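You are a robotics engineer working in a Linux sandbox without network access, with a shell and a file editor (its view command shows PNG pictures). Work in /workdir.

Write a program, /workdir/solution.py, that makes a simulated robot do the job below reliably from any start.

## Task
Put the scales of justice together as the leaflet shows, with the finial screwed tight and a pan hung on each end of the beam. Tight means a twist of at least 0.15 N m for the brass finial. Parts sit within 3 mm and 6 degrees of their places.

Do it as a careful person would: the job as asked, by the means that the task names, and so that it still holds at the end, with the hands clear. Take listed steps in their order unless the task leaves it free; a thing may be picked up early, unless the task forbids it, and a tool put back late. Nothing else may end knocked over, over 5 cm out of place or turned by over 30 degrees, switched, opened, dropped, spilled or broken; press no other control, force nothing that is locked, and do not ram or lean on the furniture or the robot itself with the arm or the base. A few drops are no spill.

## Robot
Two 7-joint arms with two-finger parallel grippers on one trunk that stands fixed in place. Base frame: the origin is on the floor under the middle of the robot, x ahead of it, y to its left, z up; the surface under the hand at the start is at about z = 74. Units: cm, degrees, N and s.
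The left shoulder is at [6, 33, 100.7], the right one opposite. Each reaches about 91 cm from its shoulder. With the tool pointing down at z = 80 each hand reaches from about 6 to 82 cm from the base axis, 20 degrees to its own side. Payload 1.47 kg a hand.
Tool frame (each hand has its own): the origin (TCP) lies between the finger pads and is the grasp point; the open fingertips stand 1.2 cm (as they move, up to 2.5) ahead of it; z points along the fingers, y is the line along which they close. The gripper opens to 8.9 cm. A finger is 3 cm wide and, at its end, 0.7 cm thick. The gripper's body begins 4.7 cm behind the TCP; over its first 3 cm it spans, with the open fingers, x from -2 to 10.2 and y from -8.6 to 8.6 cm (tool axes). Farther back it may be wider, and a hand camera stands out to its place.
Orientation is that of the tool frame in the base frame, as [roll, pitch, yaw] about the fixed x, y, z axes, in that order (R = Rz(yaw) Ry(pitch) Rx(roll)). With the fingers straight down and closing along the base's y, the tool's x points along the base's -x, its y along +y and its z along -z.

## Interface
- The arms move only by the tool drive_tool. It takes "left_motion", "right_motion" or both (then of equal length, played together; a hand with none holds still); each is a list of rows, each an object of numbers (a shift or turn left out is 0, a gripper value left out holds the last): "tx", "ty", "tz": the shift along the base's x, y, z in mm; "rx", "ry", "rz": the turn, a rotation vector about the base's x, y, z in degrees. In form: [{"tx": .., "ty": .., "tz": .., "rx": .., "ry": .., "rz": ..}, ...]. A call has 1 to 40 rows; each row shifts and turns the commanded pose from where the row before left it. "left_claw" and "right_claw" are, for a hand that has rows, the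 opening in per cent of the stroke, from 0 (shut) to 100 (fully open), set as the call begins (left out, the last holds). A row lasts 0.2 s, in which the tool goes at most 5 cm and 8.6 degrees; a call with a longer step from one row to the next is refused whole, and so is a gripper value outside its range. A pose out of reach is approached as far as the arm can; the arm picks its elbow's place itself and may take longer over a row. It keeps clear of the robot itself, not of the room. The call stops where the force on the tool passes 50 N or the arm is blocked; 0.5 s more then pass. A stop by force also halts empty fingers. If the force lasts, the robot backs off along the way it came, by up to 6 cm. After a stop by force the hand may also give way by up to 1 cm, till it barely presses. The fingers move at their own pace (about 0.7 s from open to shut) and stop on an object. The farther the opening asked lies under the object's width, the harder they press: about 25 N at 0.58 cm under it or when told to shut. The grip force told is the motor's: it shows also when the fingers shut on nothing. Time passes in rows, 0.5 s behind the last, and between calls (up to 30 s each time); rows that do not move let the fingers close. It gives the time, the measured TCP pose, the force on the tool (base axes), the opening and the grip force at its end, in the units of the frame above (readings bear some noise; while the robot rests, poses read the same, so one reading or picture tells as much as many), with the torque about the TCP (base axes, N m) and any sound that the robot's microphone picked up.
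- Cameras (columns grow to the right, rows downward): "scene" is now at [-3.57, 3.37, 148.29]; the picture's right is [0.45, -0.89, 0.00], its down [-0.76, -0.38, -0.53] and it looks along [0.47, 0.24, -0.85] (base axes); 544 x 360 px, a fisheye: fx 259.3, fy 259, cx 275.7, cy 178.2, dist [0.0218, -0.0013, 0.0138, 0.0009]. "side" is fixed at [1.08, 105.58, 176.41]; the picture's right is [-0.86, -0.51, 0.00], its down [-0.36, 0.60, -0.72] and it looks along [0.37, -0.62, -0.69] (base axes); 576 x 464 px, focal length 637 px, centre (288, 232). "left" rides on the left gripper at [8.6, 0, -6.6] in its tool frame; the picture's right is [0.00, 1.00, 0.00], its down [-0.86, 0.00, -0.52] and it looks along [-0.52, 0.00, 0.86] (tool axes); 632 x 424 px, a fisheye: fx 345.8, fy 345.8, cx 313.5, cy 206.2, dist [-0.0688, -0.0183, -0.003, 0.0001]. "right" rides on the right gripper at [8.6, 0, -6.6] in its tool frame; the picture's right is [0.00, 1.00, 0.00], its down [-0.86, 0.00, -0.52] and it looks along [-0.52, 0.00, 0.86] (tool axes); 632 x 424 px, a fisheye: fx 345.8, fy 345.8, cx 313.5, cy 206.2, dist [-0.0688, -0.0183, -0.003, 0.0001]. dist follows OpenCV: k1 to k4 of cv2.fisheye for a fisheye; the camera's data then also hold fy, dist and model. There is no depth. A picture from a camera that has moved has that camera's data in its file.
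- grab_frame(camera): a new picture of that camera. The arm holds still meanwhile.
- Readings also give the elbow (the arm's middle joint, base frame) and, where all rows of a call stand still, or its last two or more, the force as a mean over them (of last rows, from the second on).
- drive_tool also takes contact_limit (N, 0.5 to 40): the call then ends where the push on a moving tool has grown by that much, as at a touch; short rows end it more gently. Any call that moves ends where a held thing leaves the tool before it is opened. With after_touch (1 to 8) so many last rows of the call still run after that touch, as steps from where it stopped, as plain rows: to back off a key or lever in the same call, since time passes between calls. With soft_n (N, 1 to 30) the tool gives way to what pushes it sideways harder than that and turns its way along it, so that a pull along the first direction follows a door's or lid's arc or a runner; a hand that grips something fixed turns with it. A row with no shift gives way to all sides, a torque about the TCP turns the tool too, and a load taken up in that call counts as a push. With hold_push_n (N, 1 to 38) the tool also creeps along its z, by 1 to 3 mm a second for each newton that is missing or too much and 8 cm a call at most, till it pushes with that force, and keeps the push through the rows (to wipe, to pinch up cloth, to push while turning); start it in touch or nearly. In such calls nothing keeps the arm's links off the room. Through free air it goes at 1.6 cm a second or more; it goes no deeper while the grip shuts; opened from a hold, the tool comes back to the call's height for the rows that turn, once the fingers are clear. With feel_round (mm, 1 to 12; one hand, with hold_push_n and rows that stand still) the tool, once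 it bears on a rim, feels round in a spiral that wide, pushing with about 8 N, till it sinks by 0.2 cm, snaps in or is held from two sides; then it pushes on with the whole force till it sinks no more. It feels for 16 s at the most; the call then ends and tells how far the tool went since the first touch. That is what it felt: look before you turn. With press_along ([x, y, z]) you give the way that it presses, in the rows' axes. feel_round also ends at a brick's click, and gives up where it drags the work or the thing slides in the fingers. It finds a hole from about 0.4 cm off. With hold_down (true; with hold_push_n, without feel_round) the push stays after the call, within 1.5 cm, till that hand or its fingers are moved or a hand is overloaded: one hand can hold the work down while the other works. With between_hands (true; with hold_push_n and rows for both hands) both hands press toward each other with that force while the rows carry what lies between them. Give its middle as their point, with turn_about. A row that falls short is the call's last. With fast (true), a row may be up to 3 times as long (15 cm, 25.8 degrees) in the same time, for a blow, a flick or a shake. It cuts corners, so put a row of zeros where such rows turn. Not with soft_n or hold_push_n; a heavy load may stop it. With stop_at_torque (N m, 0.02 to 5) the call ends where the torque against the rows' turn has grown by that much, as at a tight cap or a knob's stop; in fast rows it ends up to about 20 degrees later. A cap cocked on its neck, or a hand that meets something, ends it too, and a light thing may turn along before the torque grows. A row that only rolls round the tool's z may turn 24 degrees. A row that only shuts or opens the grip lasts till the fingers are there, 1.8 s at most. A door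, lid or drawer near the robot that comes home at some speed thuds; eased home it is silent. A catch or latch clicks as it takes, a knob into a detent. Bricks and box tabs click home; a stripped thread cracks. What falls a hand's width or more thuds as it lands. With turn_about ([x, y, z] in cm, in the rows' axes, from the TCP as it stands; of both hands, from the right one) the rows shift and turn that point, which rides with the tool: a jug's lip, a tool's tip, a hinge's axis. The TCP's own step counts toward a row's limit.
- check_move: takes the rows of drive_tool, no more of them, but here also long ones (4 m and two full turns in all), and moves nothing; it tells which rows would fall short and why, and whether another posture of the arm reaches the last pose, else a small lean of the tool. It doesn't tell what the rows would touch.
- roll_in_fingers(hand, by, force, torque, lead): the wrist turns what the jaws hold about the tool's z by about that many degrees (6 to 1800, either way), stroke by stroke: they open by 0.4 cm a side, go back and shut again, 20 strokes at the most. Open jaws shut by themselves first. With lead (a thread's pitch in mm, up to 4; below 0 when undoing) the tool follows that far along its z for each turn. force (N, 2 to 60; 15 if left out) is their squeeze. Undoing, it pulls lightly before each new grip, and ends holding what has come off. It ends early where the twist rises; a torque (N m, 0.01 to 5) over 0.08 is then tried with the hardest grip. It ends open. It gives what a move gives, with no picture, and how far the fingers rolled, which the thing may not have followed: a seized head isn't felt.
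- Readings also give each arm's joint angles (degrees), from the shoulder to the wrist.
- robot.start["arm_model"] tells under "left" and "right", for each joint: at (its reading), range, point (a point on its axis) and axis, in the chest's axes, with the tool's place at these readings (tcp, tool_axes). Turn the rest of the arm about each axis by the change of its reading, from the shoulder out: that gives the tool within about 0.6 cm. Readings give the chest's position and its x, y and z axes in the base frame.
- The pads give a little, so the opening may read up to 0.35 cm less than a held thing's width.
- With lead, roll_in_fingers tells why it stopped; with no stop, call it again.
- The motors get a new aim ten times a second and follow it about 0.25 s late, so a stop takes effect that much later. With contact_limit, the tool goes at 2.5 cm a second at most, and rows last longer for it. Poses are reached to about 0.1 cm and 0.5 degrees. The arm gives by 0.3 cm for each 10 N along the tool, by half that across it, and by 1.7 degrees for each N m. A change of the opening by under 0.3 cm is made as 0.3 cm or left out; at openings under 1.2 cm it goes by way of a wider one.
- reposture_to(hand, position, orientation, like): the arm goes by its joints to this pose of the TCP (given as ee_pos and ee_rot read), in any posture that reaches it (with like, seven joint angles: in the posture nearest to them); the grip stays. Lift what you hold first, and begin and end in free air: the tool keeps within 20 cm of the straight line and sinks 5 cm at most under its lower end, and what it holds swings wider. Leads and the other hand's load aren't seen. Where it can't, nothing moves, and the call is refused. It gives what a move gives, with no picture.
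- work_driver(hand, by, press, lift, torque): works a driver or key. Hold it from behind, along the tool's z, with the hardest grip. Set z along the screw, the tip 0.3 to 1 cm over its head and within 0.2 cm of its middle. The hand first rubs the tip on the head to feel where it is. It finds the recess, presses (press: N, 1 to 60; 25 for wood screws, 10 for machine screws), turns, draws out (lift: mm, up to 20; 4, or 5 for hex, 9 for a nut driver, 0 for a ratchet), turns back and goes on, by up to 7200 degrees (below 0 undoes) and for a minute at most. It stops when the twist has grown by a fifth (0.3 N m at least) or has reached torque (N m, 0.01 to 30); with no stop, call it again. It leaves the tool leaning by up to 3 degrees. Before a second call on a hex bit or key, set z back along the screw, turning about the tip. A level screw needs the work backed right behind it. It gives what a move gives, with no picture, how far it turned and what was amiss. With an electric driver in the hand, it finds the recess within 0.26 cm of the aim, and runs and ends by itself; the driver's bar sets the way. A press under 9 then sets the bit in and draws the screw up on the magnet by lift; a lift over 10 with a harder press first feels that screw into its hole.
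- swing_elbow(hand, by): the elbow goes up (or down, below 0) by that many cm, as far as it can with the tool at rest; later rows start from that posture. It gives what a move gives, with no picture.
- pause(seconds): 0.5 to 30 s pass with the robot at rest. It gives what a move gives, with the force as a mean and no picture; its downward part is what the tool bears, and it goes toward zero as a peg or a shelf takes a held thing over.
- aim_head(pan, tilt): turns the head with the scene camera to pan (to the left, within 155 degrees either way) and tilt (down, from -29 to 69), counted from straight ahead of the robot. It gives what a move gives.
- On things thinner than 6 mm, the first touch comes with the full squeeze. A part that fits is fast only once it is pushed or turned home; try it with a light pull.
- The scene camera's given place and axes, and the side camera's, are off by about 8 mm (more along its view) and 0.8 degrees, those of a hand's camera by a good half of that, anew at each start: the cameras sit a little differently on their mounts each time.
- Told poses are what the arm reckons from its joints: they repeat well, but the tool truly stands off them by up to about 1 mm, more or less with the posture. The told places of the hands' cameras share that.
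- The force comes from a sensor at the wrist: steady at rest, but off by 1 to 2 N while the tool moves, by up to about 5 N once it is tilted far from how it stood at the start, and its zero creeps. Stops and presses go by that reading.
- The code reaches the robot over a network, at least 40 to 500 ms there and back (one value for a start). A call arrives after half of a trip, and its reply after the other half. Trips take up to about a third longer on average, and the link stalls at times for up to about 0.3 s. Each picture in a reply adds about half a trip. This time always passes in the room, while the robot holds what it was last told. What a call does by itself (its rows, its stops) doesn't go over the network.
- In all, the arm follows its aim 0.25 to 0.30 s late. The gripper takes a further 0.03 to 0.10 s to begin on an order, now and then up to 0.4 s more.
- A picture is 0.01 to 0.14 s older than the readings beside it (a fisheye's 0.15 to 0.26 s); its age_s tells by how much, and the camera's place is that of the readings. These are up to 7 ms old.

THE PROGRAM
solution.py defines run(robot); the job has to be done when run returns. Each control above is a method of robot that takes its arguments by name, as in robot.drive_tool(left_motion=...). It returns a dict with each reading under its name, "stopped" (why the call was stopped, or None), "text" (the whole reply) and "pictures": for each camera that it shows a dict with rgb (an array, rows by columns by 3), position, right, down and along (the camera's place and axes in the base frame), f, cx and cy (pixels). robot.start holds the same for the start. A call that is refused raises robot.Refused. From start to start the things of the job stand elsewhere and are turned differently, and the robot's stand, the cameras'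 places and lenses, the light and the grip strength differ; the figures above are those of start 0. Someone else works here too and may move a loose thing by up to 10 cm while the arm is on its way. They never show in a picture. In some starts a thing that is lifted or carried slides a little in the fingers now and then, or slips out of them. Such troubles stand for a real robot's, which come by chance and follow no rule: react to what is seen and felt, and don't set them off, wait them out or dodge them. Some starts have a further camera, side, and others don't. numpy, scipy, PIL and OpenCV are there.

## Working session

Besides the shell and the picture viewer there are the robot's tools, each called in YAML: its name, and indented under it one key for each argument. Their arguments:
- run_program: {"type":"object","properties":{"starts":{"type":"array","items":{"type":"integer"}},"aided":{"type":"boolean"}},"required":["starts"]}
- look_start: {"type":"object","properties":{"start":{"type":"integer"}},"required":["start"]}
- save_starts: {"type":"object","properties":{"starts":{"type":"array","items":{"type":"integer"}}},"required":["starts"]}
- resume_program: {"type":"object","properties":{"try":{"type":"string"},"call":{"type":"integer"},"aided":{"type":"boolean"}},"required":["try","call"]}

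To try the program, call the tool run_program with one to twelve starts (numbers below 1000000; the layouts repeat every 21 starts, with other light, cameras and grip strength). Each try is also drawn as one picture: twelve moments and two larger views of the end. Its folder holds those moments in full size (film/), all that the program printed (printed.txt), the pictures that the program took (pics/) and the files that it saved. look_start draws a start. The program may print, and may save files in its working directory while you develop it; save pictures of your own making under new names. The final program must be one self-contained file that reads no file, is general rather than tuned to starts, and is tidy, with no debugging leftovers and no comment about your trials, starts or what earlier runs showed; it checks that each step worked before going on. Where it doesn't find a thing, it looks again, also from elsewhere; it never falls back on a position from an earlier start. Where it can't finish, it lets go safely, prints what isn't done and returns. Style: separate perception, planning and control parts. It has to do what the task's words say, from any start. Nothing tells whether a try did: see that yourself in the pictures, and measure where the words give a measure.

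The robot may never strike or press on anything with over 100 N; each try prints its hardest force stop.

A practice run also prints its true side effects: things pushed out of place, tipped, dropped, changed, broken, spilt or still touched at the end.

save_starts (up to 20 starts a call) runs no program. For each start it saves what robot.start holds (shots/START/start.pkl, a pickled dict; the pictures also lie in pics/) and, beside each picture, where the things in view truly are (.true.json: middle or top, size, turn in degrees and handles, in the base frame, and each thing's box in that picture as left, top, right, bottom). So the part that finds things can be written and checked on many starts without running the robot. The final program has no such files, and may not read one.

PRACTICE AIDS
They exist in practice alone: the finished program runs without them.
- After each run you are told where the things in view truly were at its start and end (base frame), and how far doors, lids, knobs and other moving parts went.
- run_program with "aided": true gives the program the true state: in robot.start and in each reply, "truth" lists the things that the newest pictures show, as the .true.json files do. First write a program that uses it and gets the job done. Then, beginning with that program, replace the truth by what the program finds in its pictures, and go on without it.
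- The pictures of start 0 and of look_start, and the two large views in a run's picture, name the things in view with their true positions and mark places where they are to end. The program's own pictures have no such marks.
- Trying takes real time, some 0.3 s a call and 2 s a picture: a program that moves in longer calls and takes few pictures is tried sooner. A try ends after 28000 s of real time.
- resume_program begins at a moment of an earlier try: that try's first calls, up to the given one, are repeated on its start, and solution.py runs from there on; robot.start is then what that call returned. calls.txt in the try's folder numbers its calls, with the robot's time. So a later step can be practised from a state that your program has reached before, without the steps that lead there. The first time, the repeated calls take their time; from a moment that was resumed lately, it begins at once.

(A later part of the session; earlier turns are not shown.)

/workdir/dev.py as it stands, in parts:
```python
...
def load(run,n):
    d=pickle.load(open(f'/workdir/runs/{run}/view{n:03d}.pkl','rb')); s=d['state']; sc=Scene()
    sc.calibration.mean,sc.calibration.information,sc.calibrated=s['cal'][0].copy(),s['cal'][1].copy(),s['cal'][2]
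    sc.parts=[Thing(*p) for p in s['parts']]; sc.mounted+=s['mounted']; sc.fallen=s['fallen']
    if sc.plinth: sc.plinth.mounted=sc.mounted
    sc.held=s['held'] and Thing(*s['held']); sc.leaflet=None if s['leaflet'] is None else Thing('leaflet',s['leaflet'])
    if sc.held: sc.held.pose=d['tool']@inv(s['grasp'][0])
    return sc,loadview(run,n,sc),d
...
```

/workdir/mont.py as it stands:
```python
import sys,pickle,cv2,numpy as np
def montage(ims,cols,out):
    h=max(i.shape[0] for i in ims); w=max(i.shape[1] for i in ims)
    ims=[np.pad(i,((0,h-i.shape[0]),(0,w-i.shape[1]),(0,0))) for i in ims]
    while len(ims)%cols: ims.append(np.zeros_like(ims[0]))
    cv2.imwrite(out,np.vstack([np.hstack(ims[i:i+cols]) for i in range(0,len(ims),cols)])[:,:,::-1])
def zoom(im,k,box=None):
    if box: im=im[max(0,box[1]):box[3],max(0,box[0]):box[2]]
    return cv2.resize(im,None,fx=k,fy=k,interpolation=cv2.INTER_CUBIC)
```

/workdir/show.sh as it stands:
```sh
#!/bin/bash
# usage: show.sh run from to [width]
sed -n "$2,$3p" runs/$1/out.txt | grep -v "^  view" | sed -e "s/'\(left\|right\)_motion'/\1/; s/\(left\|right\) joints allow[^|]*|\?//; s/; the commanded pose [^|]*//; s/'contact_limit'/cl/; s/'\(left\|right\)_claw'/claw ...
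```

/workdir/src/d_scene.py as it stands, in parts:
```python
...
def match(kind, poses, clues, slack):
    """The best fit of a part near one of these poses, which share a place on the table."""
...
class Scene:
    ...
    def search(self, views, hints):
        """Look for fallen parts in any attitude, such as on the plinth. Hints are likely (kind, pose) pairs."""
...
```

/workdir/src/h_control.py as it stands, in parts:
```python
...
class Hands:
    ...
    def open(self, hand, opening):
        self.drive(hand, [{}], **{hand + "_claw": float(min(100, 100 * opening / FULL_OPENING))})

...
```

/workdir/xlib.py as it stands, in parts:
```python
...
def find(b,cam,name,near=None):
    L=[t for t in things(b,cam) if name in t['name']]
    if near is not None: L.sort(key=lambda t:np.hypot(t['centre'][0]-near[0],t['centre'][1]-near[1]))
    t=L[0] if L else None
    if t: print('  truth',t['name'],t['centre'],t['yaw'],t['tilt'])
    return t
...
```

```bash
cd /workdir; cat > t.py <<'E'
import glob,re,numpy as np
for f in sorted(glob.glob('runs/02[2-5]*/out.txt')):
    L=open(f).read().split('\n')
    for i,l in enumerate(L):
        m=re.match(r'the (\w+) has left the fingers',l)
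        if not m: continue
        k=m.group(1)
        j=i-1
        while not L[j].startswith('   #'): j-=1
        p=re.search(r'-> p\[([^\]]*)\]',L[j]); p=np.array(eval(p.group(1)))
        to=[x for x in L[j-3:j] if 'route' in x]
        end=None
        for x in L[i:i+200]:
            if x.startswith(('  survey','  search')):
                e=re.findall(k+r' \[([^\]]*)\] yaw (\S+) lean ([\d.]+)',x)
                if e and (k!='pan' or len(e)>=1): end=e; 
            if x.startswith('  choose') or x.startswith('not found'): break
        if end:
            es=[np.array(e[0].split(),float) for e in end]; n=int(np.argmin([np.linalg.norm((e-p)[:2]) for e in es]))
            print(f[5:16],k,p,'->',es[n],'lean',end[n][2],'d=%.0f'%np.linalg.norm((es[n]-p)[:2]), to[-1][14:50] if to else '')
        else: print(f[5:16],k,p,'-> ???')
E
python3 t.py
```

```text
022_start21 pan [59.35 62.14 93.49] -> [59.39 63.01 74.02] lean 0.0 d=1  to [71.12  4.16 94.22]: 58
022_start21 pan [62.64 58.17 94.3 ] -> [59.29 69.45 77.52] lean 106.6 d=12  to [71.12  4.24 94.22]: 58
022_start28 pan [ 56.51 -16.22  94.97] -> [ 40.97 -14.64  73.99] lean 0.0 d=16  to [ 65.5  -18.98  94.24]: 25
022_start36 beam [77.75 -6.18 85.6 ] -> [77.83 -5.58 73.96] lean 0.0 d=1  to [68.66 12.47 95.45]: 54
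022_start36 finial [41.68  7.91 87.65] -> [54.04  2.48 75.21] lean 90.0 d=14  to [41.03  8.   79.18]: 31
022_start36 finial [42.67  7.27 87.69] -> [44.55  5.42 75.21] lean 90.0 d=3  to [41.03  8.   79.18]: 25
022_start36 pan [54.15 -3.3  95.67] -> [ 56.13 -11.85  73.98] lean 0.0 d=9  to [55.32 17.03 94.23]: 29
023_start21 finial [44.1  20.3  88.29] -> [61.77 30.5  75.23] lean 90.0 d=20  to [41.03 16.   79.2 ]: 40
023_start21 pan [53.77  6.05 95.36] -> [58.11 -5.55 74.01] lean 0.0 d=12  to [62.3  32.56 94.25]: 38
023_start22 beam [60.1  15.65 95.1 ] -> [60.08 13.94 73.94] lean 0.0 d=2  to [59.07 25.11 95.06]: 55
023_start22 finial [56.84  0.69 95.52] -> [54.68 -4.75 73.96] lean 0.0 d=6  to [59.09 25.1  95.26]: 42
023_start30 finial [57.77 21.88 88.52] -> [54.53 39.64 75.24] lean 90.0 d=18  to [ 40.65 -10.65  79.25]: 47
023_start30 pan [44.93  6.2  94.12] -> [43.9   6.13 74.01] lean 0.0 d=1 
023_start36 column [70.81 24.09 97.62] -> [70.34 30.66 75.98] lean 91.8 d=7  to [ 69.07  12.23 103.84]: 23
023_start36 column [74.7  32.8  87.61] -> [70.29 30.66 75.98] lean 91.8 d=5  to [42.08  4.05 79.52]: 49
023_start36 beam [77.69 -6.23 87.52] -> [76.68 -5.55 74.97] lean 90.0 d=1  to [68.66 12.51 95.46]: 54
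023_start36 beam [46.55  3.61 96.94] -> [41.49  3.8  73.97] lean 0.0 d=5  to [69.23 12.16 95.09]: 36
023_start36 beam [69.41 12.35 91.84] -> [68.62 11.84 88.05] lean 0.7 d=1 
024_start33 pan [ 71.94  15.18 104.52] -> [69.61 12.44 73.98] lean 0.0 d=4  to [76.89 33.86 94.42]: 55
024_start35 finial [45.22 -9.48 98.02] -> [ 30.03 -19.1   75.21] lean 90.0 d=18  to [ 44.65 -10.65  79.23]: 62
024_start35 finial [ 57.06 -15.59  87.78] -> [ 50.23 -12.3   75.21] lean 90.0 d=8  to [ 47.51 -11.6   79.57]: 45
024_start38 finial [54.76 45.66 87.48] -> [59.15 43.38 75.22] lean 90.0 d=5  to [48.65 -2.65 79.24]: 53
024_start38 finial [50.52 31.25 80.46] -> [55.04 34.06 75.22] lean 90.0 d=5  to [48.65 -2.65 79.24]: 42
024_start38 finial [49.86 -3.68 90.33] -> [46.64  2.35 74.  ] lean 0.0 d=7  to [65.32 30.8  95.29]: 44
024_start39 column [ 68.33   5.45 103.87] -> [70.21 13.23 75.99] lean 91.8 d=8  to [ 68.32   5.47 103.84]: 35
024_start39 column [46.05 -8.06 83.54] -> [40.15 -7.   75.99] lean 91.8 d=6  to [46.1  -8.   79.53]: 20
024_start39 finial [ 41.52 -11.94  90.71] -> [43.19 -9.51 75.22] lean 90.0 d=3  to [67.81  5.41 95.51]: 39
024_start39 pan [74.65 20.08 94.16] -> [72.37 16.79 77.31] lean 89.3 d=4  to [79.02  9.56 94.01]: 20
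024_start39 pan [ 57.82 -14.55 101.71] -> [52.09 -3.01 74.  ] lean 0.0 d=13  to [73.04 -4.08 94.19]: 36
024_start41 finial [67.27 32.6  87.73] -> [57.46 40.08 75.18] lean 90.0 d=12  to [45.16 -4.49 79.14]: 59
024_start41 finial [48.59 -6.68 79.47] -> [46.9   0.62 75.18] lean 90.0 d=7  to [48.65 -6.65 79.19]: 50
024_start41 finial [58.9   3.62 95.14] -> [50.79 -4.29 75.18] lean 90.0 d=11  to [64.27 14.31 95.24]: 35
024_start41 pan [72.08 -8.11 94.1 ] -> [68.19 -9.68 73.95] lean 0.0 d=4  to [77.48 18.15 93.96]: 35
025_start33 finial [47.48  7.58 86.8 ] -> [ 39.7  -24.15  75.21] lean 90.0 d=33  to [47.51  7.6  79.57]: 51
025_start33 pan [77.25 32.73 94.41] -> [75.9  32.19 77.49] lean 106.6 d=1  to [77.2  32.71 94.43]: 31
025_start35 column [71.3  25.78 99.48] -> [76.17 29.06 75.97] lean 91.8 d=6  to [ 53.49  11.83 103.84]: 33
025_start35 column [53.61 12.25 92.82] -> [53.42 11.82 77.08] lean 0.2 d=0 
025_start35 finial [ 44.74 -10.58  84.33] -> [ 22.05 -26.66  75.2 ] lean 90.0 d=28  to [ 44.65 -10.65  79.22]: 64
025_start35 finial [ 46.09 -11.98  89.49] -> [ 46.01 -11.72  73.98] lean 0.0 d=0  to [53.48 11.85 95.27]: 35
025_start39 pan [72.39 22.32 93.43] -> [73.49 23.55 74.  ] lean 0.0 d=2  to [79.08  9.46 94.01]: 22
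025_start46 pan [53.7   6.68 96.45] -> [46.51  5.98 73.97] lean 0.0 d=7  to [64.3  -1.58 94.22]: 32
025_start47 beam [66.56 -5.06 89.37] -> [66.33 -6.15 73.95] lean 0.0 d=1  to [74.76 30.56 95.38]: 45
025_start47 beam [68.66 -1.05 95.84] -> [66.39 -5.98 73.95] lean 0.0 d=5  to [74.8  30.58 95.38]: 46
025_start47 pan [66.96 40.09 95.63] -> [65.17 37.52 73.97] lean 0.0 d=3  to [72.29 45.17 94.16]: 26
025_start47 pan [54.18  6.96 90.1 ] -> [57.53  1.74 73.97] lean 0.0 d=6  to [50.   12.   86.67]: 43
025_start48 column [ 59.88  22.29 105.15] -> [57.12 32.4  75.97] lean 91.8 d=10  to [ 65.37  21.32 103.85]: 31
025_start48 column [ 51.84  11.14 105.05] -> [47.17  2.96 75.97] lean 91.8 d=9  to [ 65.36  21.34 103.85]: 37
025_start48 column [46.35  1.81 88.53] -> [43.65 13.16 75.97] lean 91.8 d=12  to [41.68  6.8  82.82]: 51
025_start48 column [43.59 11.11 90.37] -> [42.05 24.23 75.97] lean 91.8 d=13  to [41.68  6.8  82.82]: 46
025_start48 finial [ 43.25 -10.19  88.63] -> [ 42.77 -25.24  75.21] lean 90.0 d=15  to [ 40.65 -10.65  79.22]: 42
025_start48 finial [ 29.67 -24.81  89.04] -> ???
025_start54 beam [69.99 12.29 84.88] -> [70.03 12.33 73.94] lean 0.0 d=0  to [67.37 26.09 95.06]: 26
025_start54 finial [46.9  16.72 88.31] -> [54.13 26.28 75.19] lean 90.0 d=12  to [47.51  7.6  79.55]: 53
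025_start54 finial [47.52  7.6  83.77] -> [47.95 -6.25 73.96] lean 0.0 d=14  to [47.51  7.6  79.55]: 52
025_start54 finial [52.28 -2.23 95.33] -> [47.86 -6.13 73.96] lean 0.0 d=6  to [67.34 26.09 95.25]: 46
025_start54 finial [47.97 -6.16 91.94] -> [54.94  2.1  75.19] lean 90.0 d=11  to [67.35 26.07 95.25]: 46
```

```bash
cd /workdir; grep -H VERDICT runs/02[3-5]*/printed.txt | sed 's/runs.//; s/.printed.txt//' | column -c 200; cat runs/025_start33/printed.txt | cut -c1-900; grep -n "sits\|deviation" runs/025_start33/out.txt | cut -c1-150 | awk 'NR%3==0 || /sits/' | head -80
```

```text
finial DROP | fingers closed to 0.0 cm where pan should be | pan DROP | pan and its seat have shifted against each other | reposture_to was refused: it found no way there; nothing moved | The scales are put together.
VERDICT FAIL [0.38 2.  ]
61:the column sits 1.4 mm and 0.4 degrees from its place
89:  deviation (0.2s) beam [ 0.02 -0.03  0.07] yaw -0.8 lean 0.2 fit 0.66
92:the beam sits 0.7 mm and 0.2 degrees from its place
172:  deviation (0.1s) beam [ 0.01 -0.02  0.11] yaw 0.3 lean 0.3 fit 0.71
190:  deviation (0.0s) finial [-0.02  0.02 -0.04] yaw -0.0 lean 0.2 fit 0.83
191:the finial sits 0.5 mm and 0.2 degrees from its place
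209:  deviation (0.1s) beam [-0.02 -0.02  0.12] yaw -0.3 lean 0.4 fit 0.70
248:  deviation (0.1s) beam [-0.02 -0.02  0.08] yaw -0.1 lean 0.3 fit 0.83
269:  deviation (0.1s) beam [-0.01 -0.01  0.05] yaw -0.1 lean 0.3 fit 0.73
272:the pan sits 0.3 mm and 0.7 degrees from its place
382:  deviation (0.0s) beam [ 0.02 -0.02  0.11] yaw 0.5 lean 0.3 fit 0.62
432:  deviation (0.1s) beam [ 0.02 -0.01  0.03] yaw 0.0 lean 0.1 fit 0.77
449:  deviation (0.1s) pan [-0.02 -0.05  0.05] yaw -13.1 lean 0.3 fit 0.74
467:the pan sits 0.9 mm and 0.9 degrees from its place
484:the pan sits 1.6 mm and 0.1 degrees from its place
486:the pan sits 1.3 mm and 0.3 degrees from its placebash: column: command not found
```

```bash
cd /workdir; cat > t.py <<'E'
import glob,pickle,sys,numpy as np
for run in sys.argv[1:]:
    last=None
    for f in sorted(glob.glob('runs/%s/view*.pkl'%run)):
        d=pickle.load(open(f,'rb')); T={t['name']:t for t in d['truth'] or []}
        pl=[t for n,t in T.items() if 'plinth' in n]; be=[t for n,t in T.items() if 'beam' in n]
        if pl and be and be[0]['centre'][2]>88:
            s=(pl[0]['yaw'],be[0]['yaw'],tuple(pl[0]['centre']),tuple(be[0]['centre']),len(d['state']['mounted']),d['state']['tight'])
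            if s!=last: print(f[5:],d['call'],s)
            last=s
    print([ (t['name'],t['centre'],t['yaw'],t['tilt']) for t in d['truth']])
E
python3 t.py 025_start33 025_start50 025_start51
```

```text
025_start33/view012.pkl 54 (8.0, 8.0, (67.3, 26.1, 82.2), (67.2, 26.2, 93.7), 1, False)
025_start33/view013.pkl 58 (8.0, 8.0, (67.3, 26.1, 82.2), (67.2, 26.2, 91.8), 1, False)
025_start33/view014.pkl 65 (8.0, 6.0, (67.3, 26.1, 82.2), (67.3, 26.1, 89.2), 2, False)
025_start33/view028.pkl 134 (8.0, 6.0, (67.3, 26.1, 82.2), (67.3, 26.1, 89.2), 3, False)
025_start33/view031.pkl 151 (8.0, 6.0, (67.3, 26.1, 82.2), (67.3, 26.1, 89.2), 3, True)
025_start33/view038.pkl 183 (8.0, 6.0, (67.3, 26.1, 82.2), (67.3, 26.1, 89.2), 4, True)
025_start33/view062.pkl 304 (8.0, 6.0, (67.3, 26.1, 82.2), (67.3, 26.1, 89.2), 5, True)
[('marble plinth', [67.3, 26.1, 82.2], 8.0, 0), ('reeded column', [67.3, 26.2, 82.5], -105.0, 0), ('balance beam', [67.3, 26.1, 89.2], 6.0, 0), ('hanging pan', [75.7, 27.0, 85.8], -174.0, 0), ('hanging pan', [58.9, 25.3, 85.8], 6.0, 0), ('brass finial', [67.3, 26.1, 90.9], 111.0, 0), ('leaflet', [95.4, 10.0, 87.3], -81.0, 0)]
025_start50/view012.pkl 57 (-63.0, -63.0, (59.8, 11.4, 82.2), (59.6, 11.5, 93.7), 1, False)
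025_start50/view013.pkl 61 (-63.0, -63.0, (59.8, 11.4, 82.2), (59.8, 11.3, 91.8), 1, False)
025_start50/view014.pkl 67 (-63.0, -63.0, (59.8, 11.4, 82.2), (59.8, 11.3, 89.2), 2, False)
025_start50/view021.pkl 105 (-63.0, -63.0, (59.8, 11.4, 82.2), (59.8, 11.4, 89.2), 3, False)
025_start50/view024.pkl 124 (-63.0, -63.0, (59.8, 11.4, 82.2), (59.8, 11.4, 89.2), 3, True)
025_start50/view029.pkl 145 (-63.0, -63.0, (59.8, 11.4, 82.2), (59.8, 11.4, 89.2), 4, True)
025_start50/view035.pkl 171 (-63.0, -63.0, (59.8, 11.4, 82.2), (59.8, 11.4, 89.2), 5, True)
[('marble plinth', [59.8, 11.4, 82.2], -63.0, 0), ('reeded column', [59.8, 11.4, 82.5], -77.0, 0), ('balance beam', [59.8, 11.4, 89.2], -63.0, 0), ('hanging pan', [55.9, 18.9, 85.8], 117.0, 0), ('hanging pan', [63.6, 3.9, 85.8], -63.0, 0), ('brass finial', [59.8, 11.4, 90.9], 118.0, 0)]
025_start51/view012.pkl 59 (-1.0, -1.0, (56.6, 5.9, 82.2), (56.7, 5.9, 93.8), 1, False)
025_start51/view013.pkl 63 (-1.0, -1.0, (56.6, 5.9, 82.2), (56.7, 5.9, 91.9), 1, False)
025_start51/view014.pkl 69 (-1.0, -1.0, (56.6, 5.9, 82.2), (56.6, 6.0, 89.2), 2, False)
025_start51/view024.pkl 124 (-1.0, -1.0, (56.6, 5.9, 82.2), (56.6, 6.0, 89.2), 3, False)
025_start51/view026.pkl 138 (-1.0, -1.0, (56.6, 5.9, 82.2), (56.6, 5.9, 89.2), 3, False)
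025_start51/view027.pkl 143 (-1.0, -1.0, (56.6, 5.9, 82.2), (56.6, 5.9, 89.2), 3, True)
025_start51/view032.pkl 164 (-1.0, -1.0, (56.6, 5.9, 82.2), (56.6, 5.9, 89.2), 4, True)
025_start51/view038.pkl 190 (-1.0, -1.0, (56.6, 5.9, 82.2), (56.6, 5.9, 89.2), 5, True)
[('marble plinth', [56.6, 5.9, 82.2], -1.0, 0), ('reeded column', [56.6, 5.9, 82.5], 134.0, 0), ('balance beam', [56.6, 5.9, 89.2], -1.0, 0), ('hanging pan', [65.1, 5.7, 85.8], -1.0, 0), ('hanging pan', [48.2, 6.1, 85.8], 179.0, 0), ('brass finial', [56.6, 5.9, 90.9], 96.0, 0)]
```

```bash
cd /workdir; grep -H VERDICT runs/02[3-5]*/printed.txt | sed 's/runs.//; s/.printed.txt//' | paste - - -; ./show.sh 025_start33 62 93 230; ./show.sh 025_start33 195 215 330
```

```text
024_start31:VERDICT OK [0.14 1.  ]	024_start33:VERDICT OK [0.17 1.  ]	024_start35:VERDICT OK [0.23 1.  ]
024_start37:VERDICT OK [0.1 1. ]	024_start38:VERDICT OK [0.17 1.  ]	024_start39:VERDICT FAIL [ 27. 107.]
024_start40:VERDICT OK [0.1 1. ]	024_start41:VERDICT OK [0.17 1.  ]	024_start42:VERDICT OK [0.1 0. ]
024_start43:VERDICT OK [0.11 2.  ]	024_start44:VERDICT OK [0.1 0. ]	024_start45:VERDICT OK [0.15 2.  ]
025_start33:VERDICT FAIL [0.38 2.  ]	025_start35:VERDICT OK [0.15 1.  ]	025_start39:VERDICT OK [0.17 1.  ]
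025_start46:VERDICT OK [0.12 1.  ]	025_start47:VERDICT OK [0.14 0.  ]	025_start48:VERDICT FAIL [134.67  63.  ]
025_start49:VERDICT OK [0.11 0.  ]	025_start50:VERDICT OK [0.09 0.  ]	025_start51:VERDICT OK [0.11 0.  ]
025_start52:VERDICT OK [0.1 1. ]	025_start53:VERDICT OK [0.1 1. ]	025_start54:VERDICT OK [0.12 1.  ]
  choose (0.1s) beam cost 4.8 left w1.95 tool [70.14 12.42 76.66] tilt 0 -> seat [67.28 26.19 87.98] yaw 7.6 lean 0.0
   #45 t=109 drive {left: 1 claw: 37.6} -> p[67.41 26.17 96.54] r[-180.0 0.3 8.2] F[-0.1 -0.2 0.0] w3.39 J[-10 32 23 76 -12 75 21] 
  route (0.1s) to [70.14 12.42 84.66]: 22
   #46 t=112 drive {left: 10} -> p[70.07 12.38 84.59] r[180.0 0.2 -6.3] F[-0.2 -0.1 0.2] w3.39 J[5 50 22 65 -18 68 20] 
  _confirm (0.0s) beam True [70.15 12.41 73.96] yaw 173.4 lean 0.0 fit 0.79 rise 0.00
   #49 t=114 drive {left: 1} -> p[70.14 12.33 83.69] r[179.9 0.0 -6.9] F[0.0 -0.2 0.3] w3.39 J[3 51 24 66 -20 67 21] 
   #50 t=118 drive {left: 17 cl: 6.0} -> p[70.16 12.39 76.61] r[180.0 0.1 -6.9] F[-0.2 0.0 0.2] w3.39 J[4 57 22 68 -22 59 21] 
   #51 t=119 drive {left: 1 claw: 0.0} -> p[70.15 12.41 76.59] r[179.9 0.1 -6.4] F[-0.2 0.0 0.0] w2.01 J[4 57 22 68 -21 59 22] 
  route (0.1s) to [67.28 26.19 95.08]: 26
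   #52 t=122 drive {left: 12} -> p[67.27 26.2 95.0] r[179.7 -0.1 7.9] F[-0.1 -0.4 -1.5] w2.01 J[-10 32 23 79 -12 72 21] 
  locate_held (0.6s) [67.23 26.17 92.67] yaw 7.8 lean 0.7 in tool [ 0.03 -0.03  2.34] fit 0.80
  _confirm (0.1s) plinth True [67.3  26.22 73.98] yaw 7.7 lean 0.0 fit 0.77 rise 0.05
   #55 t=126 drive {left: 1 cl: 6.0} -> p[67.23 26.16 94.62] r[-179.7 0.4 7.9] F[-0.1 -0.1 -1.3] w2.01 J[-10 32 23 79 -13 72 22] 
   #56 t=127 drive {left: 6 cl: 6.0} -> p[67.26 26.15 93.14] r[-179.7 0.4 7.8] F[-0.2 0.0 -1.5] w2.01 J[-10 33 23 80 -13 70 22] 
  locate_held (0.3s) [67.28 26.15 90.77] yaw 7.8 lean 0.2 in tool [0.03 0.   2.39] fit 0.76
  _confirm (0.1s) plinth True [67.29 26.18 73.98] yaw 7.7 lean 0.0 fit 0.76 rise -0.02
   #59 t=130 drive {left: 1 cl: 6.0} -> p[67.27 26.14 93.19] r[-179.7 0.3 7.8] F[-0.1 -0.2 -1.4] w2.01 J[-10 33 23 80 -13 70 22] 
   #60 t=133 drive {left: 17 cl: 3.0} -> p[67.33 26.13 90.84] r[-179.7 0.4 7.8] F[1.4 -0.2 -2.3] w2.01 J[-10 34 22 82 -13 67 22]  stopped in row 13 (left hand): the force on the tool changed by as much as was asked
  lower (4.2s) beam over 0.47
   #61 t=147 drive {left: 1 'hold_push_n': 4 'feel_round': 1.5 'press_along': [0 0 -1]} -> p[67.34 26.1 90.58] r[-179.8 0.2 5.8] F[1.5 0.1 -1.4] w2.01 J[-10 34 22 83 -13 66 20]  the left tool went since the first touch: [0.03 -0.0
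   #62 t=149 drive {left: 1 claw: 37.6} -> p[67.35 26.09 90.59] r[-179.8 0.2 5.9] F[-0.1 -0.3 0.0] w3.36 J[-10 34 22 83 -13 66 20] 
   #63 t=152 drive {left: 11} -> p[67.31 26.13 98.61] r[-179.8 0.3 5.9] F[-0.2 0.1 -0.1] w3.36 J[-8 31 22 73 -11 78 18] 
  _confirm (0.2s) plinth True [67.32 26.17 73.98] yaw 6.7 lean 0.0 fit 0.64 rise 0.04
  deviation (0.2s) beam [ 0.02 -0.03  0.07] yaw -0.8 lean 0.2 fit 0.66
  _confirm (0.3s) plinth True [67.36 26.1  73.98] yaw 6.7 lean 0.0 fit 0.70 rise 0.05
  deviation (0.2s) beam [0.   0.01 0.06] yaw -0.0 lean 0.2 fit 0.80
the beam sits 0.7 mm and 0.2 degrees from its place
  choose (11.3s) finial cost 10.3 left w2.45 tool [47.26 19.24 76.77] tilt 60 -> table [46.    8.   73.98] yaw 0.0 lean 0.0
  _confirm (0.1s) plinth True [67.35 26.08 73.98] yaw 6.2 lean 0.0 fit 0.68 rise 0.04
  deviation (0.1s) beam [0.03 0.01 0.21] yaw -0.0 lean 0.7 fit 0.76
  _confirm (0.1s) plinth True [67.35 26.09 73.98] yaw 6.2 lean 0.0 fit 0.68 rise 0.05
   #138 t=324 drive {left: 1} -> p[67.36 26.05 95.15] r[-179.8 0.0 0.0] F[0.2 -0.3 0.5] w3.84 J[-9 32 21 78 -12 72 13] 
   #139 t=327 drive {left: 8 cl: 6.0} -> p[67.37 26.06 92.32] r[-179.8 0.0 0.0] F[0.1 -0.3 0.3] w3.84 J[-9 32 21 82 -12 68 13] 
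   #140 t=389 roll_ {'hand': 'left' 'by': 1800 'force': 15 'torque': 0.2 'lead': 0.8} -> p[67.34 26.1 92.1] r[-180.0 -0.2 170.2] F[0.2 -0.1 0.2] w3.57 J[-20 36 37 81 -22 70 -171] fingers rolled: 1090.0 | strokes: 7
   #141 t=449 roll_ {'hand': 'left' 'by': 1800 'force': 15 'torque': 0.2 'lead': 0.8} -> p[67.34 26.1 91.94] r[179.9 0.0 179.9] F[0.2 0.1 0.5] w3.57 J[-17 35 32 82 -19 69 -163] fingers rolled: 890.0 | strokes: 6
   #142 t=473 roll_ {'hand': 'left' 'by': 1800 'force': 15 'torque': 0.2 'lead': 0.8} -> p[67.35 26.13 91.9] r[179.9 -0.2 -135.8] F[0.3 0.2 0.4] w3.57 J[-11 33 24 82 -14 68 -122] fingers rolled: 145.0 | strokes: 3 | stopped: the twist at the wrist rose to the torque asked for
   #143 t=474 drive {left: 1 claw: 0.0} -> p[67.35 26.13 91.9] r[179.9 -0.2 -135.8] F[0.3 0.1 0.4] w2.31 J[-11 33 24 82 -14 68 -122] 
   #144 t=476 drive {left: 20 'stop_at_torque': 0.2} -> p[67.36 26.14 91.9] r[179.9 -0.2 -136.2] F[0.3 0.2 0.3] w2.31 J[-11 33 24 82 -14 68 -122]  stopped in row 4 (left hand): the torque grew by the amount asked
   #145 t=477 drive {left: 1 claw: 43.3} -> p[67.36 26.14 91.91] r[179.9 -0.2 -136.2] F[0.4 0.2 0.4] w3.84 J[-11 33 24 82 -14 68 -122] 
   #146 t=480 drive {left: 11} -> p[67.35 26.13 99.94] r[179.9 -0.2 -136.2] F[0.3 0.2 0.3] w3.84 J[-10 32 24 71 -13 80 -123] 
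  _confirm (0.2s) plinth True [67.32 26.08 73.98] yaw 6.4 lean 0.0 fit 0.70 rise -0.00
  deviation (0.1s) beam [-0.02 -0.02  0.12] yaw -0.3 lean 0.4 fit 0.70
  _confirm (0.2s) plinth True [67.3  26.07 73.98] yaw 6.6 lean 0.0 fit 0.70 rise 0.02
  deviation (0.1s) finial [ 0.01  0.01 -0.01] yaw 0.0 lean 0.1 fit 0.67
the finial is home and bears a twist of over 0.15 N m
  choose (11.0s) pan cost 5.6 left w2.20 tool [61.85 -7.77 84.13] tilt 12 -> seat [58.85 25.17 81.43] yaw -174.0 lean 0.0
  choose (10.1s) pan cost 5.1 left w2.20 tool [70.53 51.18 84.18] tilt 0 -> seat [58.85 25.17 81.43] yaw -174.0 lean 0.0
  route (0.2s) to [70.53 51.18 92.18]: 47
```

```bash
cd /workdir; cat > t2.py <<'E'
import glob,re,numpy as np
for f in sorted(glob.glob('runs/02[2-5]*/out.txt')):
    L=open(f).read().split('\n'); prev=None; kind=None
    for i,l in enumerate(L):
        if l.startswith('  lower'): kind=l.split()[2]; over=l.split()[-1]
        if l.startswith('   #') and '-> p' in l:
            m=re.search(r'-> p(\[[^\]]*\]) r(\[[^\]]*\])',l); p,r=np.array(eval(m.group(1))),np.array(eval(m.group(2)))
            if 'feel_round' in l: print(f[5:16],kind,over,'dp',np.round(p-prev[0],2),'dr',np.round((r-prev[1]+180)%360-180,1),l[l.find('since the first touch')+22:][:170])
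            prev=p,r
E
python3 t2.py; grep -n "feel_round" runs/025_start33/out.txt | cut -c150-700
```

```text
 F[1.5, 0.1, -1.4] T0.0 w2.01 J[-10, 34, 22, 83, -13, 66, 20] left joints allow a turn about the tool's z of: [210.0, -170.0] | the left tool went since the first touch: [0.03, -0.04, 0.0] | stopped in row 1 (left hand): it sank and bears again, or is held from two sides; the commanded pose is now the measured one
 F[0.0, -0.1, 1.2] T-0.01 w2.31 J[-9, 34, 21, 79, -12, 70, 19] left joints allow a turn about the tool's z of: [210.0, -170.0] | the left tool went since the first touch: [0.03, 0.01, -0.02] | stopped in row 1 (left hand): it sank and bears again, or is held from two sides; the commanded pose is now the measured oneTraceback (most recent call last):
  File "/workdir/t2.py", line 8, in <module>
    if 'feel_round' in l: print(f[5:16],kind,over,'dp',np.round(p-prev[0],2),'dr',np.round((r-prev[1]+180)%360-180,1),l[l.find('since the first touch')+22:][:170])
                                             ^^^^
NameError: name 'over' is not defined
```

```bash
cd /workdir; cat runs/025_start35/printed.txt | cut -c1-900; n=$(grep -n "column has left" runs/025_start35/out.txt | head -1 | cut -d: -f1); ./show.sh 025_start35 $((n+25)) $((n+110)) 250
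```

```text
column DROP | left hand stayed 0.7 cm and 0 degrees short (stopped in row 4 (left hand): force on tool changed by as much as was asked; commanded pose now lies on row's line, as far along as tool got) | left hand stayed 0.7 cm and 0 degrees short (stopped in row 3 (left hand): force on tool changed by as much as was asked; commanded pose now lies on row's line, as far along as tool got) | left hand stayed 0.7 cm and 0 degrees short (stopped in row 5 (left hand): force on tool changed by as much as was asked; commanded pose now lies on row's line, as far along as tool got) | left hand stayed 0.7 cm and 0 degrees short (stopped in row 4 (left hand): force on tool changed by as much as was asked; commanded pose now lies on row's line, as far along as tool got) | left hand stayed 0.6 cm and 0 degrees short (stopped in row 4 (left hand): force on tool changed by as much as was asked; commande
VERDICT OK [0.15 1.  ]
  _confirm (0.4s) pan True [75.66  8.93 73.98] yaw 80.3 lean 0.0 fit 0.90 rise 0.00
  _confirm (0.2s) column True [76.17 29.06 75.97] yaw -134.7 lean 91.8 fit 0.87 rise -0.00
  _confirm (0.2s) beam True [ 53.68 -18.81  73.96] yaw 141.1 lean 0.0 fit 0.82 rise 0.00
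  _confirm (0.1s) finial True [64.63 23.34 75.2 ] yaw 157.9 lean 90.0 fit 0.66 rise 0.00
  survey (9.8s) plinth [53.48 11.82 73.98] yaw 135.9 lean 0.0; pan [68.88 -1.01 73.98] yaw 113.1 lean 0.0; pan [75.66  8.93 73.98] yaw 80.3 lean 0.0; column [76.17 29.06 75.97] yaw -134.7 lean 91.8; beam [ 53.68 -18.81  73.96] yaw 141.1 lean 0.0; fin
  choose (10.5s) column cost 15.5 left w2.55 tool [80.11 33.04 77.01] tilt 18 -> table [55.25 -3.24 75.97] yaw 120.0 lean 91.8
  route (0.3s) to [ 44. -52. 108.]: 46
   #54 t=139 drive {right: 18} -> p[43.94 -52.05 108.03] r[180.0 0.0 -0.2] F[-0.1 0.3 -0.5] w8.88 J[-68 -13 36 110 8 81 -33] 
   #55 t=141 repos {'hand': 'right' 'position': [44.0 -52.0 108.0]} -> p[44.02 -52.0 108.0] r[179.8 0.0 -0.1] F[-0.3 -0.2 0.0] w8.88 J[-26 -10 0 110 0 81 -26] 
   #56 t=142 drive {left: 1 claw: 44.4} -> p[43.99 51.98 108.04] r[179.9 0.1 0.2] F[0.2 0.1 -0.2] w3.92 J[-26 -10 0 109 0 81 -26] 
  route (0.1s) to [78.35 31.26 84.61]: 45
   #57 t=146 drive {left: 18} -> p[78.36 31.29 84.58] r[-179.8 -18.5 45.0] F[0.1 0.2 0.2] w3.92 J[4 50 1 67 -19 53 60] 
  _confirm (0.1s) column True [76.12 29.02 75.97] yaw -134.7 lean 91.8 fit 0.78 rise 0.00
   #60 t=149 drive {left: 1} -> p[78.54 31.51 83.64] r[-179.7 -18.4 44.9] F[0.0 0.2 0.1] w3.92 J[4 51 1 66 -19 52 60] 
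   #61 t=152 drive {left: 16 cl: 6.0} -> p[80.09 33.02 77.04] r[179.9 -18.1 45.1] F[0.0 -0.1 0.0] w3.92 J[3 61 0 60 -18 48 59] 
   #62 t=154 drive {left: 1 claw: 0.0} -> p[80.1 33.01 77.07] r[179.9 -18.1 45.3] F[0.6 -0.2 0.0] w2.40 J[3 61 0 60 -18 48 59] 
  route (0.1s) to [58.05 -8.08 79.51]: 53
   #63 t=159 drive {left: 22} -> p[58.04 -8.1 79.48] r[179.9 -18.3 -59.9] F[0.2 -0.1 -3.8] w2.40 J[8 45 33 96 -28 30 -7] 
  locate_held (0.4s) [55.23 -3.24 78.46] yaw -56.9 lean 91.8 in tool [-5.64 -0.   -0.76] fit 0.38
   #66 t=162 drive {left: 4 cl: 6.0} -> p[58.04 -8.06 79.21] r[179.9 -17.8 -59.9] F[-0.2 -0.2 -4.0] w2.40 J[9 46 33 95 -28 31 -7]  stopped in row 4 (left hand): the force on the tool changed by as much as was asked
the left hand stayed 0.7 cm and 0 degrees short (stopped in row 4 (left hand): the force on the tool changed by as much as was asked
  choose (16.0s) column cost 15.4 left w2.55 tool [58.55 -7.77 79.34] tilt 35 -> table [36.5   0.   75.97] yaw 180.0 lean 91.8
  route (0.3s) to [42.1  -0.   79.51]: 32
   #67 t=172 drive {left: 16} -> p[42.06 -0.06 79.49] r[-179.8 -18.2 -0.3] F[0.1 -0.1 -3.7] w2.40 J[24 16 20 133 -45 25 83] 
  locate_held (0.6s) [36.49 -0.   78.5 ] yaw -6.3 lean 91.8 in tool [-5.64 -0.   -0.76] fit 0.36
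   #70 t=175 drive {left: 4 cl: 6.0} -> p[42.08 -0.01 79.22] r[-179.8 -18.1 -0.2] F[-0.1 0.0 -3.3] w2.40 J[24 17 20 133 -46 25 83]  stopped in row 3 (left hand): the force on the tool changed by as much as was asked
the left hand stayed 0.7 cm and 0 degrees short (stopped in row 3 (left hand): the force on the tool changed by as much as was asked
  choose (17.1s) column cost 15.5 left w2.55 tool [42.07 -0.64 79.38] tilt 35 -> table [52.5  -8.   75.97] yaw 180.0 lean 91.8
  route (0.2s) to [58.1  -8.   79.51]: 28
   #71 t=185 drive {left: 13} -> p[58.12 -8.01 79.54] r[-180.0 -18.8 0.1] F[0.1 0.0 -4.1] w2.40 J[28 42 16 92 -37 38 66] 
  locate_held (0.2s) [52.52 -8.   78.43] yaw 0.1 lean 91.3 in tool [-5.64 -0.   -0.76] fit 0.33
   #74 t=188 drive {left: 5 cl: 6.0} -> p[58.1 -8.04 79.16] r[-179.9 -18.3 0.0] F[0.1 0.1 -3.8] w2.40 J[28 42 16 92 -37 38 66]  stopped in row 5 (left hand): the force on the tool changed by as much as was asked
the left hand stayed 0.7 cm and 0 degrees short (stopped in row 5 (left hand): the force on the tool changed by as much as was asked
  choose (5.4s) column cost 5.1 left w2.55 tool [58.1  -8.6  79.36] tilt 35 -> table [ 53.24 -10.75  75.97] yaw -150.0 lean 91.8
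  route (0.0s) to [58.08 -7.95 79.51]: 5
   #75 t=195 drive {left: 6} -> p[58.13 -7.98 79.58] r[179.9 -18.2 29.8] F[0.1 0.2 -3.8] w2.40 J[36 46 9 82 -31 51 92] 
  locate_held (0.4s) [ 53.28 -10.76  78.5 ] yaw 32.8 lean 91.8 in tool [-5.64 -0.   -0.76] fit 0.39
   #78 t=198 drive {left: 5 cl: 6.0} -> p[58.17 -7.96 79.15] r[179.9 -18.2 29.8] F[-0.1 0.3 -2.8] w2.40 J[36 46 9 82 -31 51 92]  stopped in row 4 (left hand): the force on the tool changed by as much as was asked
the left hand stayed 0.7 cm and 0 degrees short (stopped in row 4 (left hand): the force on the tool changed by as much as was asked
  choose (11.1s) column cost 5.1 left w2.55 tool [57.69 -7.24 79.18] tilt 48 -> table [37.24 -2.75 75.97] yaw -150.0 lean 91.8
  route (0.1s) to [42.08  0.05 79.51]: 28
   #79 t=207 drive {left: 13} -> p[42.01 0.06 79.46] r[179.9 -18.4 30.4] F[-0.3 0.2 -3.9] w2.40 J[38 18 10 126 -36 37 107] 
  locate_held (0.4s) [37.19 -2.77 78.44] yaw 33.8 lean 91.6 in tool [-5.64 -0.   -0.76] fit 0.35
   #82 t=210 drive {left: 4 cl: 6.0} -> p[42.03 0.05 79.08] r[179.9 -18.2 30.3] F[-0.2 0.2 -3.8] w2.40 J[38 19 9 126 -36 37 107]  stopped in row 4 (left hand): the force on the tool changed by as much as was asked
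the left hand stayed 0.6 cm and 0 degrees short (stopped in row 4 (left hand): the force on the tool changed by as much as was asked
  choose (5.2s) column cost 5.1 left w2.55 tool [42.31 -0.47 79.34] tilt 35 -> table [53.24 -5.25 75.97] yaw 150.0 lean 91.8
  route (0.1s) to [58.08 -8.05 79.51]: 35
   #83 t=219 drive {left: 16} -> p[58.12 -8.03 79.51] r[-179.7 -18.4 -30.2] F[0.4 0.3 -3.6] w2.40 J[25 40 15 97 -26 28 26] 
  locate_held (0.2s) [53.29 -5.2  78.47] yaw -40.1 lean 91.6 in tool [-5.64 -0.   -0.76] fit 0.30
   #86 t=222 drive {left: 5 cl: 6.0} -> p[58.2 -8.02 78.91] r[-179.8 -18.0 -30.1] F[0.2 0.5 -4.3] w2.40 J[25 41 15 97 -26 28 26]  stopped in row 5 (left hand): the force on the tool changed by as much as was asked
   #87 t=224 drive {left: 12 cl: 3.0} -> p[58.17 -8.01 78.87] r[-179.8 -18.0 -30.1] F[0.2 0.2 -3.0] w2.40 J[25 41 15 97 -26 27 26]  stopped in row 4 (left hand): the force on the tool changed by as much as was asked
  lower (1.5s) column over 1.86
the column did not come down on the table
  choose (7.1s) column cost 5.2 left w2.55 tool [57.82 -8.52 79.36] tilt 35 -> table [58.   -2.5  75.97] yaw 90.0 lean 91.8
  route (0.1s) to [58.   -8.1  79.51]: 36
   #88 t=233 drive {left: 16} -> p[57.9 -8.09 79.48] r[179.7 -18.4 -89.8] F[0.1 0.2 -4.0] w2.40 J[6 49 37 89 -17 40 -48] 
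  locate_held (0.3s) [57.89 -2.49 78.42] yaw -79.8 lean 91.6 in tool [-5.64 -0.   -0.76] fit 0.34
   #91 t=236 drive {left: 4 cl: 6.0} -> p[58.0 -8.18 78.74] r[179.8 -18.1 -89.8] F[0.1 -1.4 0.9] w2.40 J[7 50 36 89 -17 39 -48] 
   #92 t=238 drive {left: 11 cl: 3.0} -> p[57.97 -8.08 77.52] r[179.7 -18.3 -89.8] F[0.4 -0.3 -2.1] w2.40 J[7 51 36 89 -18 38 -48]  stopped in row 8 (left hand): the force on the tool changed by as much as was asked
  lower (2.6s) column over 0.51
   #93 t=239 drive {left: 1 claw: 44.4} -> p[57.98 -8.08 77.53] r[179.7 -18.3 -89.8] F[0.0 0.0 -0.2] w3.95 J[7 51 36 89 -18 38 -48] 
   #94 t=242 drive {left: 11} -> p[57.95 -5.58 85.06] r[179.7 -18.3 -89.8] F[0.1 0.1 -0.3] w3.95 J[1 42 40 92 -14 44 -50] 
  _confirm (0.0s) column True [57.96 -2.45 75.97] yaw 90.5 lean 91.8 fit 0.78 rise 0.00
  choose (5.9s) column cost 10.7 right w2.55 tool [58.01 -8.82 77.02] tilt 17 -> table [58.   -8.   73.98] yaw 0.0 lean 0.0
  route (0.2s) to [ 44.  52. 108.]: 61
   #97 t=255 drive {left: 25} -> p[43.93 52.0 108.0] r[-180.0 -0.3 -0.2] F[0.0 0.5 0.4] w3.95 J[-40 -11 12 110 2 81 -29] 
   #98 t=256 repos {'hand': 'left' 'position': [44.0 52.0 108.0]} -> p[43.96 52.02 108.0] r[-180.0 -0.2 -0.2] F[0.3 0.2 0.2] w3.95 J[-29 -11 2 110 1 81 -27] 
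   #99 t=257 drive {right: 1 claw: 44.4} -> p[44.02 -52.01 108.0] r[179.8 0.0 -0.1] F[0.5 0.1 -0.4] w4.00 J[-26 -10 0 110 0 81 -26] 
  route (0.1s) to [ 58.03 -11.13  84.67]: 48
   #100 t=261 drive {right: 19} -> p[58.02 -11.11 84.6] r[179.9 16.8 -89.7] F[0.1 -0.2 -0.3] w4.00 J[2 24 17 110 13 43 98] 
  _confirm (0.0s) column True [57.96 -2.59 75.97] yaw 90.2 lean 91.8 fit 0.88 rise 0.00
   #103 t=264 drive {right: 1} -> p[57.98 -11.01 83.7] r[-180.0 16.8 -89.7] F[0.5 0.0 -0.4] w4.00 J[2 25 17 110 13 42 98] 
   #104 t=268 drive {right: 16 cl: 6.0} -> p[57.98 -9.03 76.93] r[179.9 16.8 -89.7] F[0.2 -0.1 -0.5] w4.00 J[4 34 18 110 11 33 100] 
   #105 t=268 drive {right: 1 claw: 0.0} -> p[58.0 -9.03 76.95] r[179.9 16.8 -89.7] F[0.6 0.1 -0.2] w2.40 J[4 34 18 110 11 33 100] 
  route (0.1s) to [58.32 -9.2  82.81]: 74
   #106 t=276 drive {right: 36} -> p[58.32 -9.18 82.81] r[-179.6 -75.0 104.6] F[-0.2 -0.7 -4.2] w2.40 J[-43 73 61 96 16 58 -115] 
```

```bash
cd /workdir; cat dev.py; grep -n "view .* call 6[45]$" runs/025_start35/out.txt; sed -i 's/kind=None$/kind=None; over=None/' t2.py; python3 t2.py | cut -c1-150
```

```text
import pickle,glob,json,time,sys
for f in sorted(glob.glob('/workdir/src/*.py')): exec(compile(open(f).read(),f,'exec'))
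sys.path.insert(0,'/workdir')
from mont import *
np.set_printoptions(precision=3,suppress=True,linewidth=170)
def overlay(view,pieces,box=True,size=620,screens=(),camera=None):
    cam=view.pose if camera is None else camera; pts=[];found=[]
    hands=[view.fingers]
    for i,p in enumerate(pieces):
        t=Trace(view,cam,p,[(s,T) for j,(s,_,T) in enumerate(pieces) if j!=i]+list(screens)+(hands if p[1]!='dark' else []),2)
        if len(t.pixels)==0: continue
        o,w=t.offsets(np.zeros(2),1.7); pts.append(t.pixels); found.append((t.pixels+t.normals*o[:,None])[w>0])
    if not pts: return view.rgb
    pts=np.vstack(pts); found=np.vstack(found)
    lo=np.maximum(pts.min(0)-10,0).astype(int); hi=np.minimum(pts.max(0)+10,view.size).astype(int)
    if not box: lo=np.zeros(2,int); hi=view.size
    k=min(8,size/max(hi-lo)); im=zoom(view.rgb,k,(*lo,*hi))
    for P,c in ((found,(0,255,0)),(pts,(255,0,0))):
        for a in P: cv2.circle(im,tuple(((a-lo+.5)*k-.5).round().astype(int).tolist()),1,c,-1)
    return im
NAMES={'marble plinth':'plinth','reeded column':'column','balance beam':'beam','hanging pan':'pan','brass finial':'finial'}
def report(sc,truth):
    for t in truth:
        if t['name'] not in NAMES: print('  ',t); continue
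        k=NAMES[t['name']]; c=[p for p in sc.parts if p.kind==k]
        if not c: print('  MISSING',k); continue
        p=min(c,key=lambda p:np.linalg.norm(p.middle-t['centre']))
        yaw=heading(p.pose) if k!='finial' else np.degrees(np.arctan2(p.pose[1,2],p.pose[0,2]))
        print('  ',k,(p.middle-t['centre']).round(2),round((yaw-t['yaw']+90)%180-90,1) if k!='column' else '',round(getattr(p,'fit',0),2),end=';')
    print()
def load(run,n):
    d=pickle.load(open(f'/workdir/runs/{run}/view{n:03d}.pkl','rb')); s=d['state']; sc=Scene()
    sc.calibration.mean,sc.calibration.information,sc.calibrated=s['cal'][0].copy(),s['cal'][1].copy(),s['cal'][2]
    sc.parts=[Thing(*p) for p in s['parts']]; sc.mounted+=s['mounted']; sc.fallen=s['fallen']
    if sc.plinth: sc.plinth.mounted=sc.mounted
    sc.held=s['held'] and Thing(*s['held']); sc.leaflet=None if s['leaflet'] is None else Thing('leaflet',s['leaflet'])
    if sc.held: sc.held.pose=d['tool']@inv(s['grasp'][0])
    return sc,loadview(run,n,sc),d
def loadview(run,n,sc):
    d=pickle.load(open(f'/workdir/runs/{run}/view{n:03d}.pkl','rb'))
    p=dict(d['picture']); p['rgb']=cv2.imdecode(p['rgb'],1)
    return View(d['hand'],p,sc.calibration,d['tool'],d['opening'])
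def planner(n=0): return Planner(pickle.load(open(f'/workdir/shots/{n}/start.pkl','rb')))
def space(sc,*wo): return Space([t for t in sc.parts+[sc.leaflet] if t and t not in wo],sc.calibration.table)
89:  view 15 call 65
022_start21 None None dp [-0.27 -0.02 -0.71] dr [-0.1 -1.  -0.7]  [-0.24, -0.06, 0.04] | stopped in row 1 (left hand): it sank and bears again, or is 
022_start27 None None dp [ 0.2  -0.37 -0.92] dr [-0.1 -0.7 -0.2]  [0.21, -0.36, -0.03] | stopped in row 1 (left hand): it sank and bears again, or is 
022_start28 None None dp [-0.12 -0.03 -0.82] dr [ 0.2 -0.3  0.2]  [-0.08, -0.01, -0.01] | stopped in row 1 (right hand): it sank and bears again, or i
022_start28 None None dp [ 0.21 -0.07 -0.5 ] dr [0.  0.4 0.2]  [0.19, -0.1, -0.01] | stopped in row 1 (right hand): it sank and bears again, or is hel
022_start36 None None dp [-0.09  0.   -1.33] dr [-0.3  0.   0. ]  [-0.03, 0.0, -1.2] | stopped in row 1 (left hand): it sank and bears again, or is he
023_start22 None None dp [-0.11  0.01 -0.82] dr [ 0.  -0.1  0. ]  [-0.12, 0.01, -0.83] | stopped in row 1 (left hand): it sank and bears again, or is 
023_start22 None None dp [-0.11  0.01 -1.31] dr [ 0.1 -0.3  0.1]  [-0.08, 0.02, -1.2] | stopped in row 1 (left hand): it sank and bears again, or is h
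023_start22 None None dp [-0.07  0.01 -1.31] dr [0. 0. 0.]  [-0.03, 0.0, -1.2] | stopped in row 1 (left hand): it sank and bears again, or is held fro
023_start36 None None dp [ 0.22 -0.05  0.42] dr [0.4 0.4 0.3]  [0.2, -0.02, 0.42]
024_start33 beam 0.68 dp [-0.03 -0.02 -0.42] dr [ 0.  -0.4  0.4]  [-0.04, 0.0, -0.01]
024_start35 beam 0.85 dp [-0.06 -0.03 -0.67] dr [ 0.3 -0.4 -0.3]  [-0.07, -0.04, -0.01] | stopped in row 1 (right hand): it sank and bears again, or i
024_start37 beam 1.10 dp [-0.04  0.09 -0.9 ] dr [0. 0. 0.]  [-0.04, 0.1, -0.9] | stopped in row 1 (right hand): it sank and bears again, or is held fr
024_start38 finial 0.81 dp [-0.28 -0.04 -0.88] dr [ 0.5 -0.5  0.5]  [-0.2, -0.08, -0.05]
024_start38 pan 1.18 dp [-0.09  0.02 -1.29] dr [-0.1 -0.4  0. ]  [-0.1, 0.02, -1.25] | stopped in row 1 (left hand): it sank and bears again, or is he
024_start38 pan 1.32 dp [-0.2   0.07 -1.31] dr [ 0.1  0.1 -0.2]  [-0.17, 0.12, -0.01] | stopped in row 1 (left hand): it sank and bears again, or is h
024_start41 finial 0.80 dp [-0.16 -0.24 -0.77] dr [0.1 0.2 0.9]  [-0.05, -0.26, -0.01] | stopped in row 1 (left hand): it sank and bears again, or is 
024_start43 finial 0.83 dp [-0.03  0.07 -0.86] dr [ 0.1  0.1 -0.3]  [-0.03, 0.04, -0.85] | stopped in row 1 (left hand): it sank and bears again, or i
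024_start43 pan 1.05 dp [-0.46 -0.25 -1.2 ] dr [-0.2 -0.1  0.4]  [-0.47, -0.21, -0.05] | stopped in row 1 (left hand): it sank and bears again, or is 
024_start44 beam 2.49 dp [-0.01 -0.06 -2.25] dr [-0.2 -0.5  0.6]  [-0.06, -0.03, -0.01] | stopped in row 1 (right hand): it sank and bears again, or i
024_start45 finial 0.83 dp [ 0.02 -0.02 -0.83] dr [0.2 0.6 0.5]  [0.03, -0.01, -0.01] | stopped in row 1 (left hand): it sank and bears again, or is h
025_start33 beam 0.47 dp [ 0.01 -0.03 -0.26] dr [-0.1 -0.2 -2. ]  [0.03, -0.04, 0.0] | stopped in row 1 (left hand): it sank and bears again, or is he
025_start33 finial 0.80 dp [ 0.05 -0.01 -0.78] dr [0. 0. 0.]  [0.03, 0.01, -0.02] | stopped in row 1 (left hand): it sank and bears again, or is held 
025_start35 column 11.55 dp [ 0.07  0.27 -6.95] dr [ 0.1 -0.3 -0.5]  [0.06, 0.29, 0.0]
025_start35 beam 2.54 dp [ 0.13  0.04 -2.35] dr [-0.3  0.1  0. ]  [0.06, 0.04, -0.77] | stopped in row 1 (left hand): it sank and bears again, or is h
025_start39 beam 2.46 dp [-0.11  0.01 -2.27] dr [-0.2 -0.5 -0.6]  [-0.07, 0.05, 0.0]
025_start46 column 1.24 dp [ 0.61  0.23 -0.98] dr [1.  0.2 1.6]  [0.61, 0.25, 0.06]
025_start46 beam 2.59 dp [-0.12  0.13 -2.38] dr [ 0.  -0.1  0. ]  [-0.12, 0.12, -2.4] | stopped in row 1 (left hand): it sank and bears again, or is h
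025_start51 finial 0.80 dp [-0.12  0.   -0.81] dr [0.1 0.  0. ]  [-0.11, 0.0, -0.85] | stopped in row 1 (left hand): it sank and bears again, or is he
025_start53 beam 1.13 dp [ 0.12 -0.06 -0.91] dr [0. 0. 0.]  [0.11, -0.07, -0.9] | stopped in row 1 (left hand): it sank and bears again, or is held fr
```

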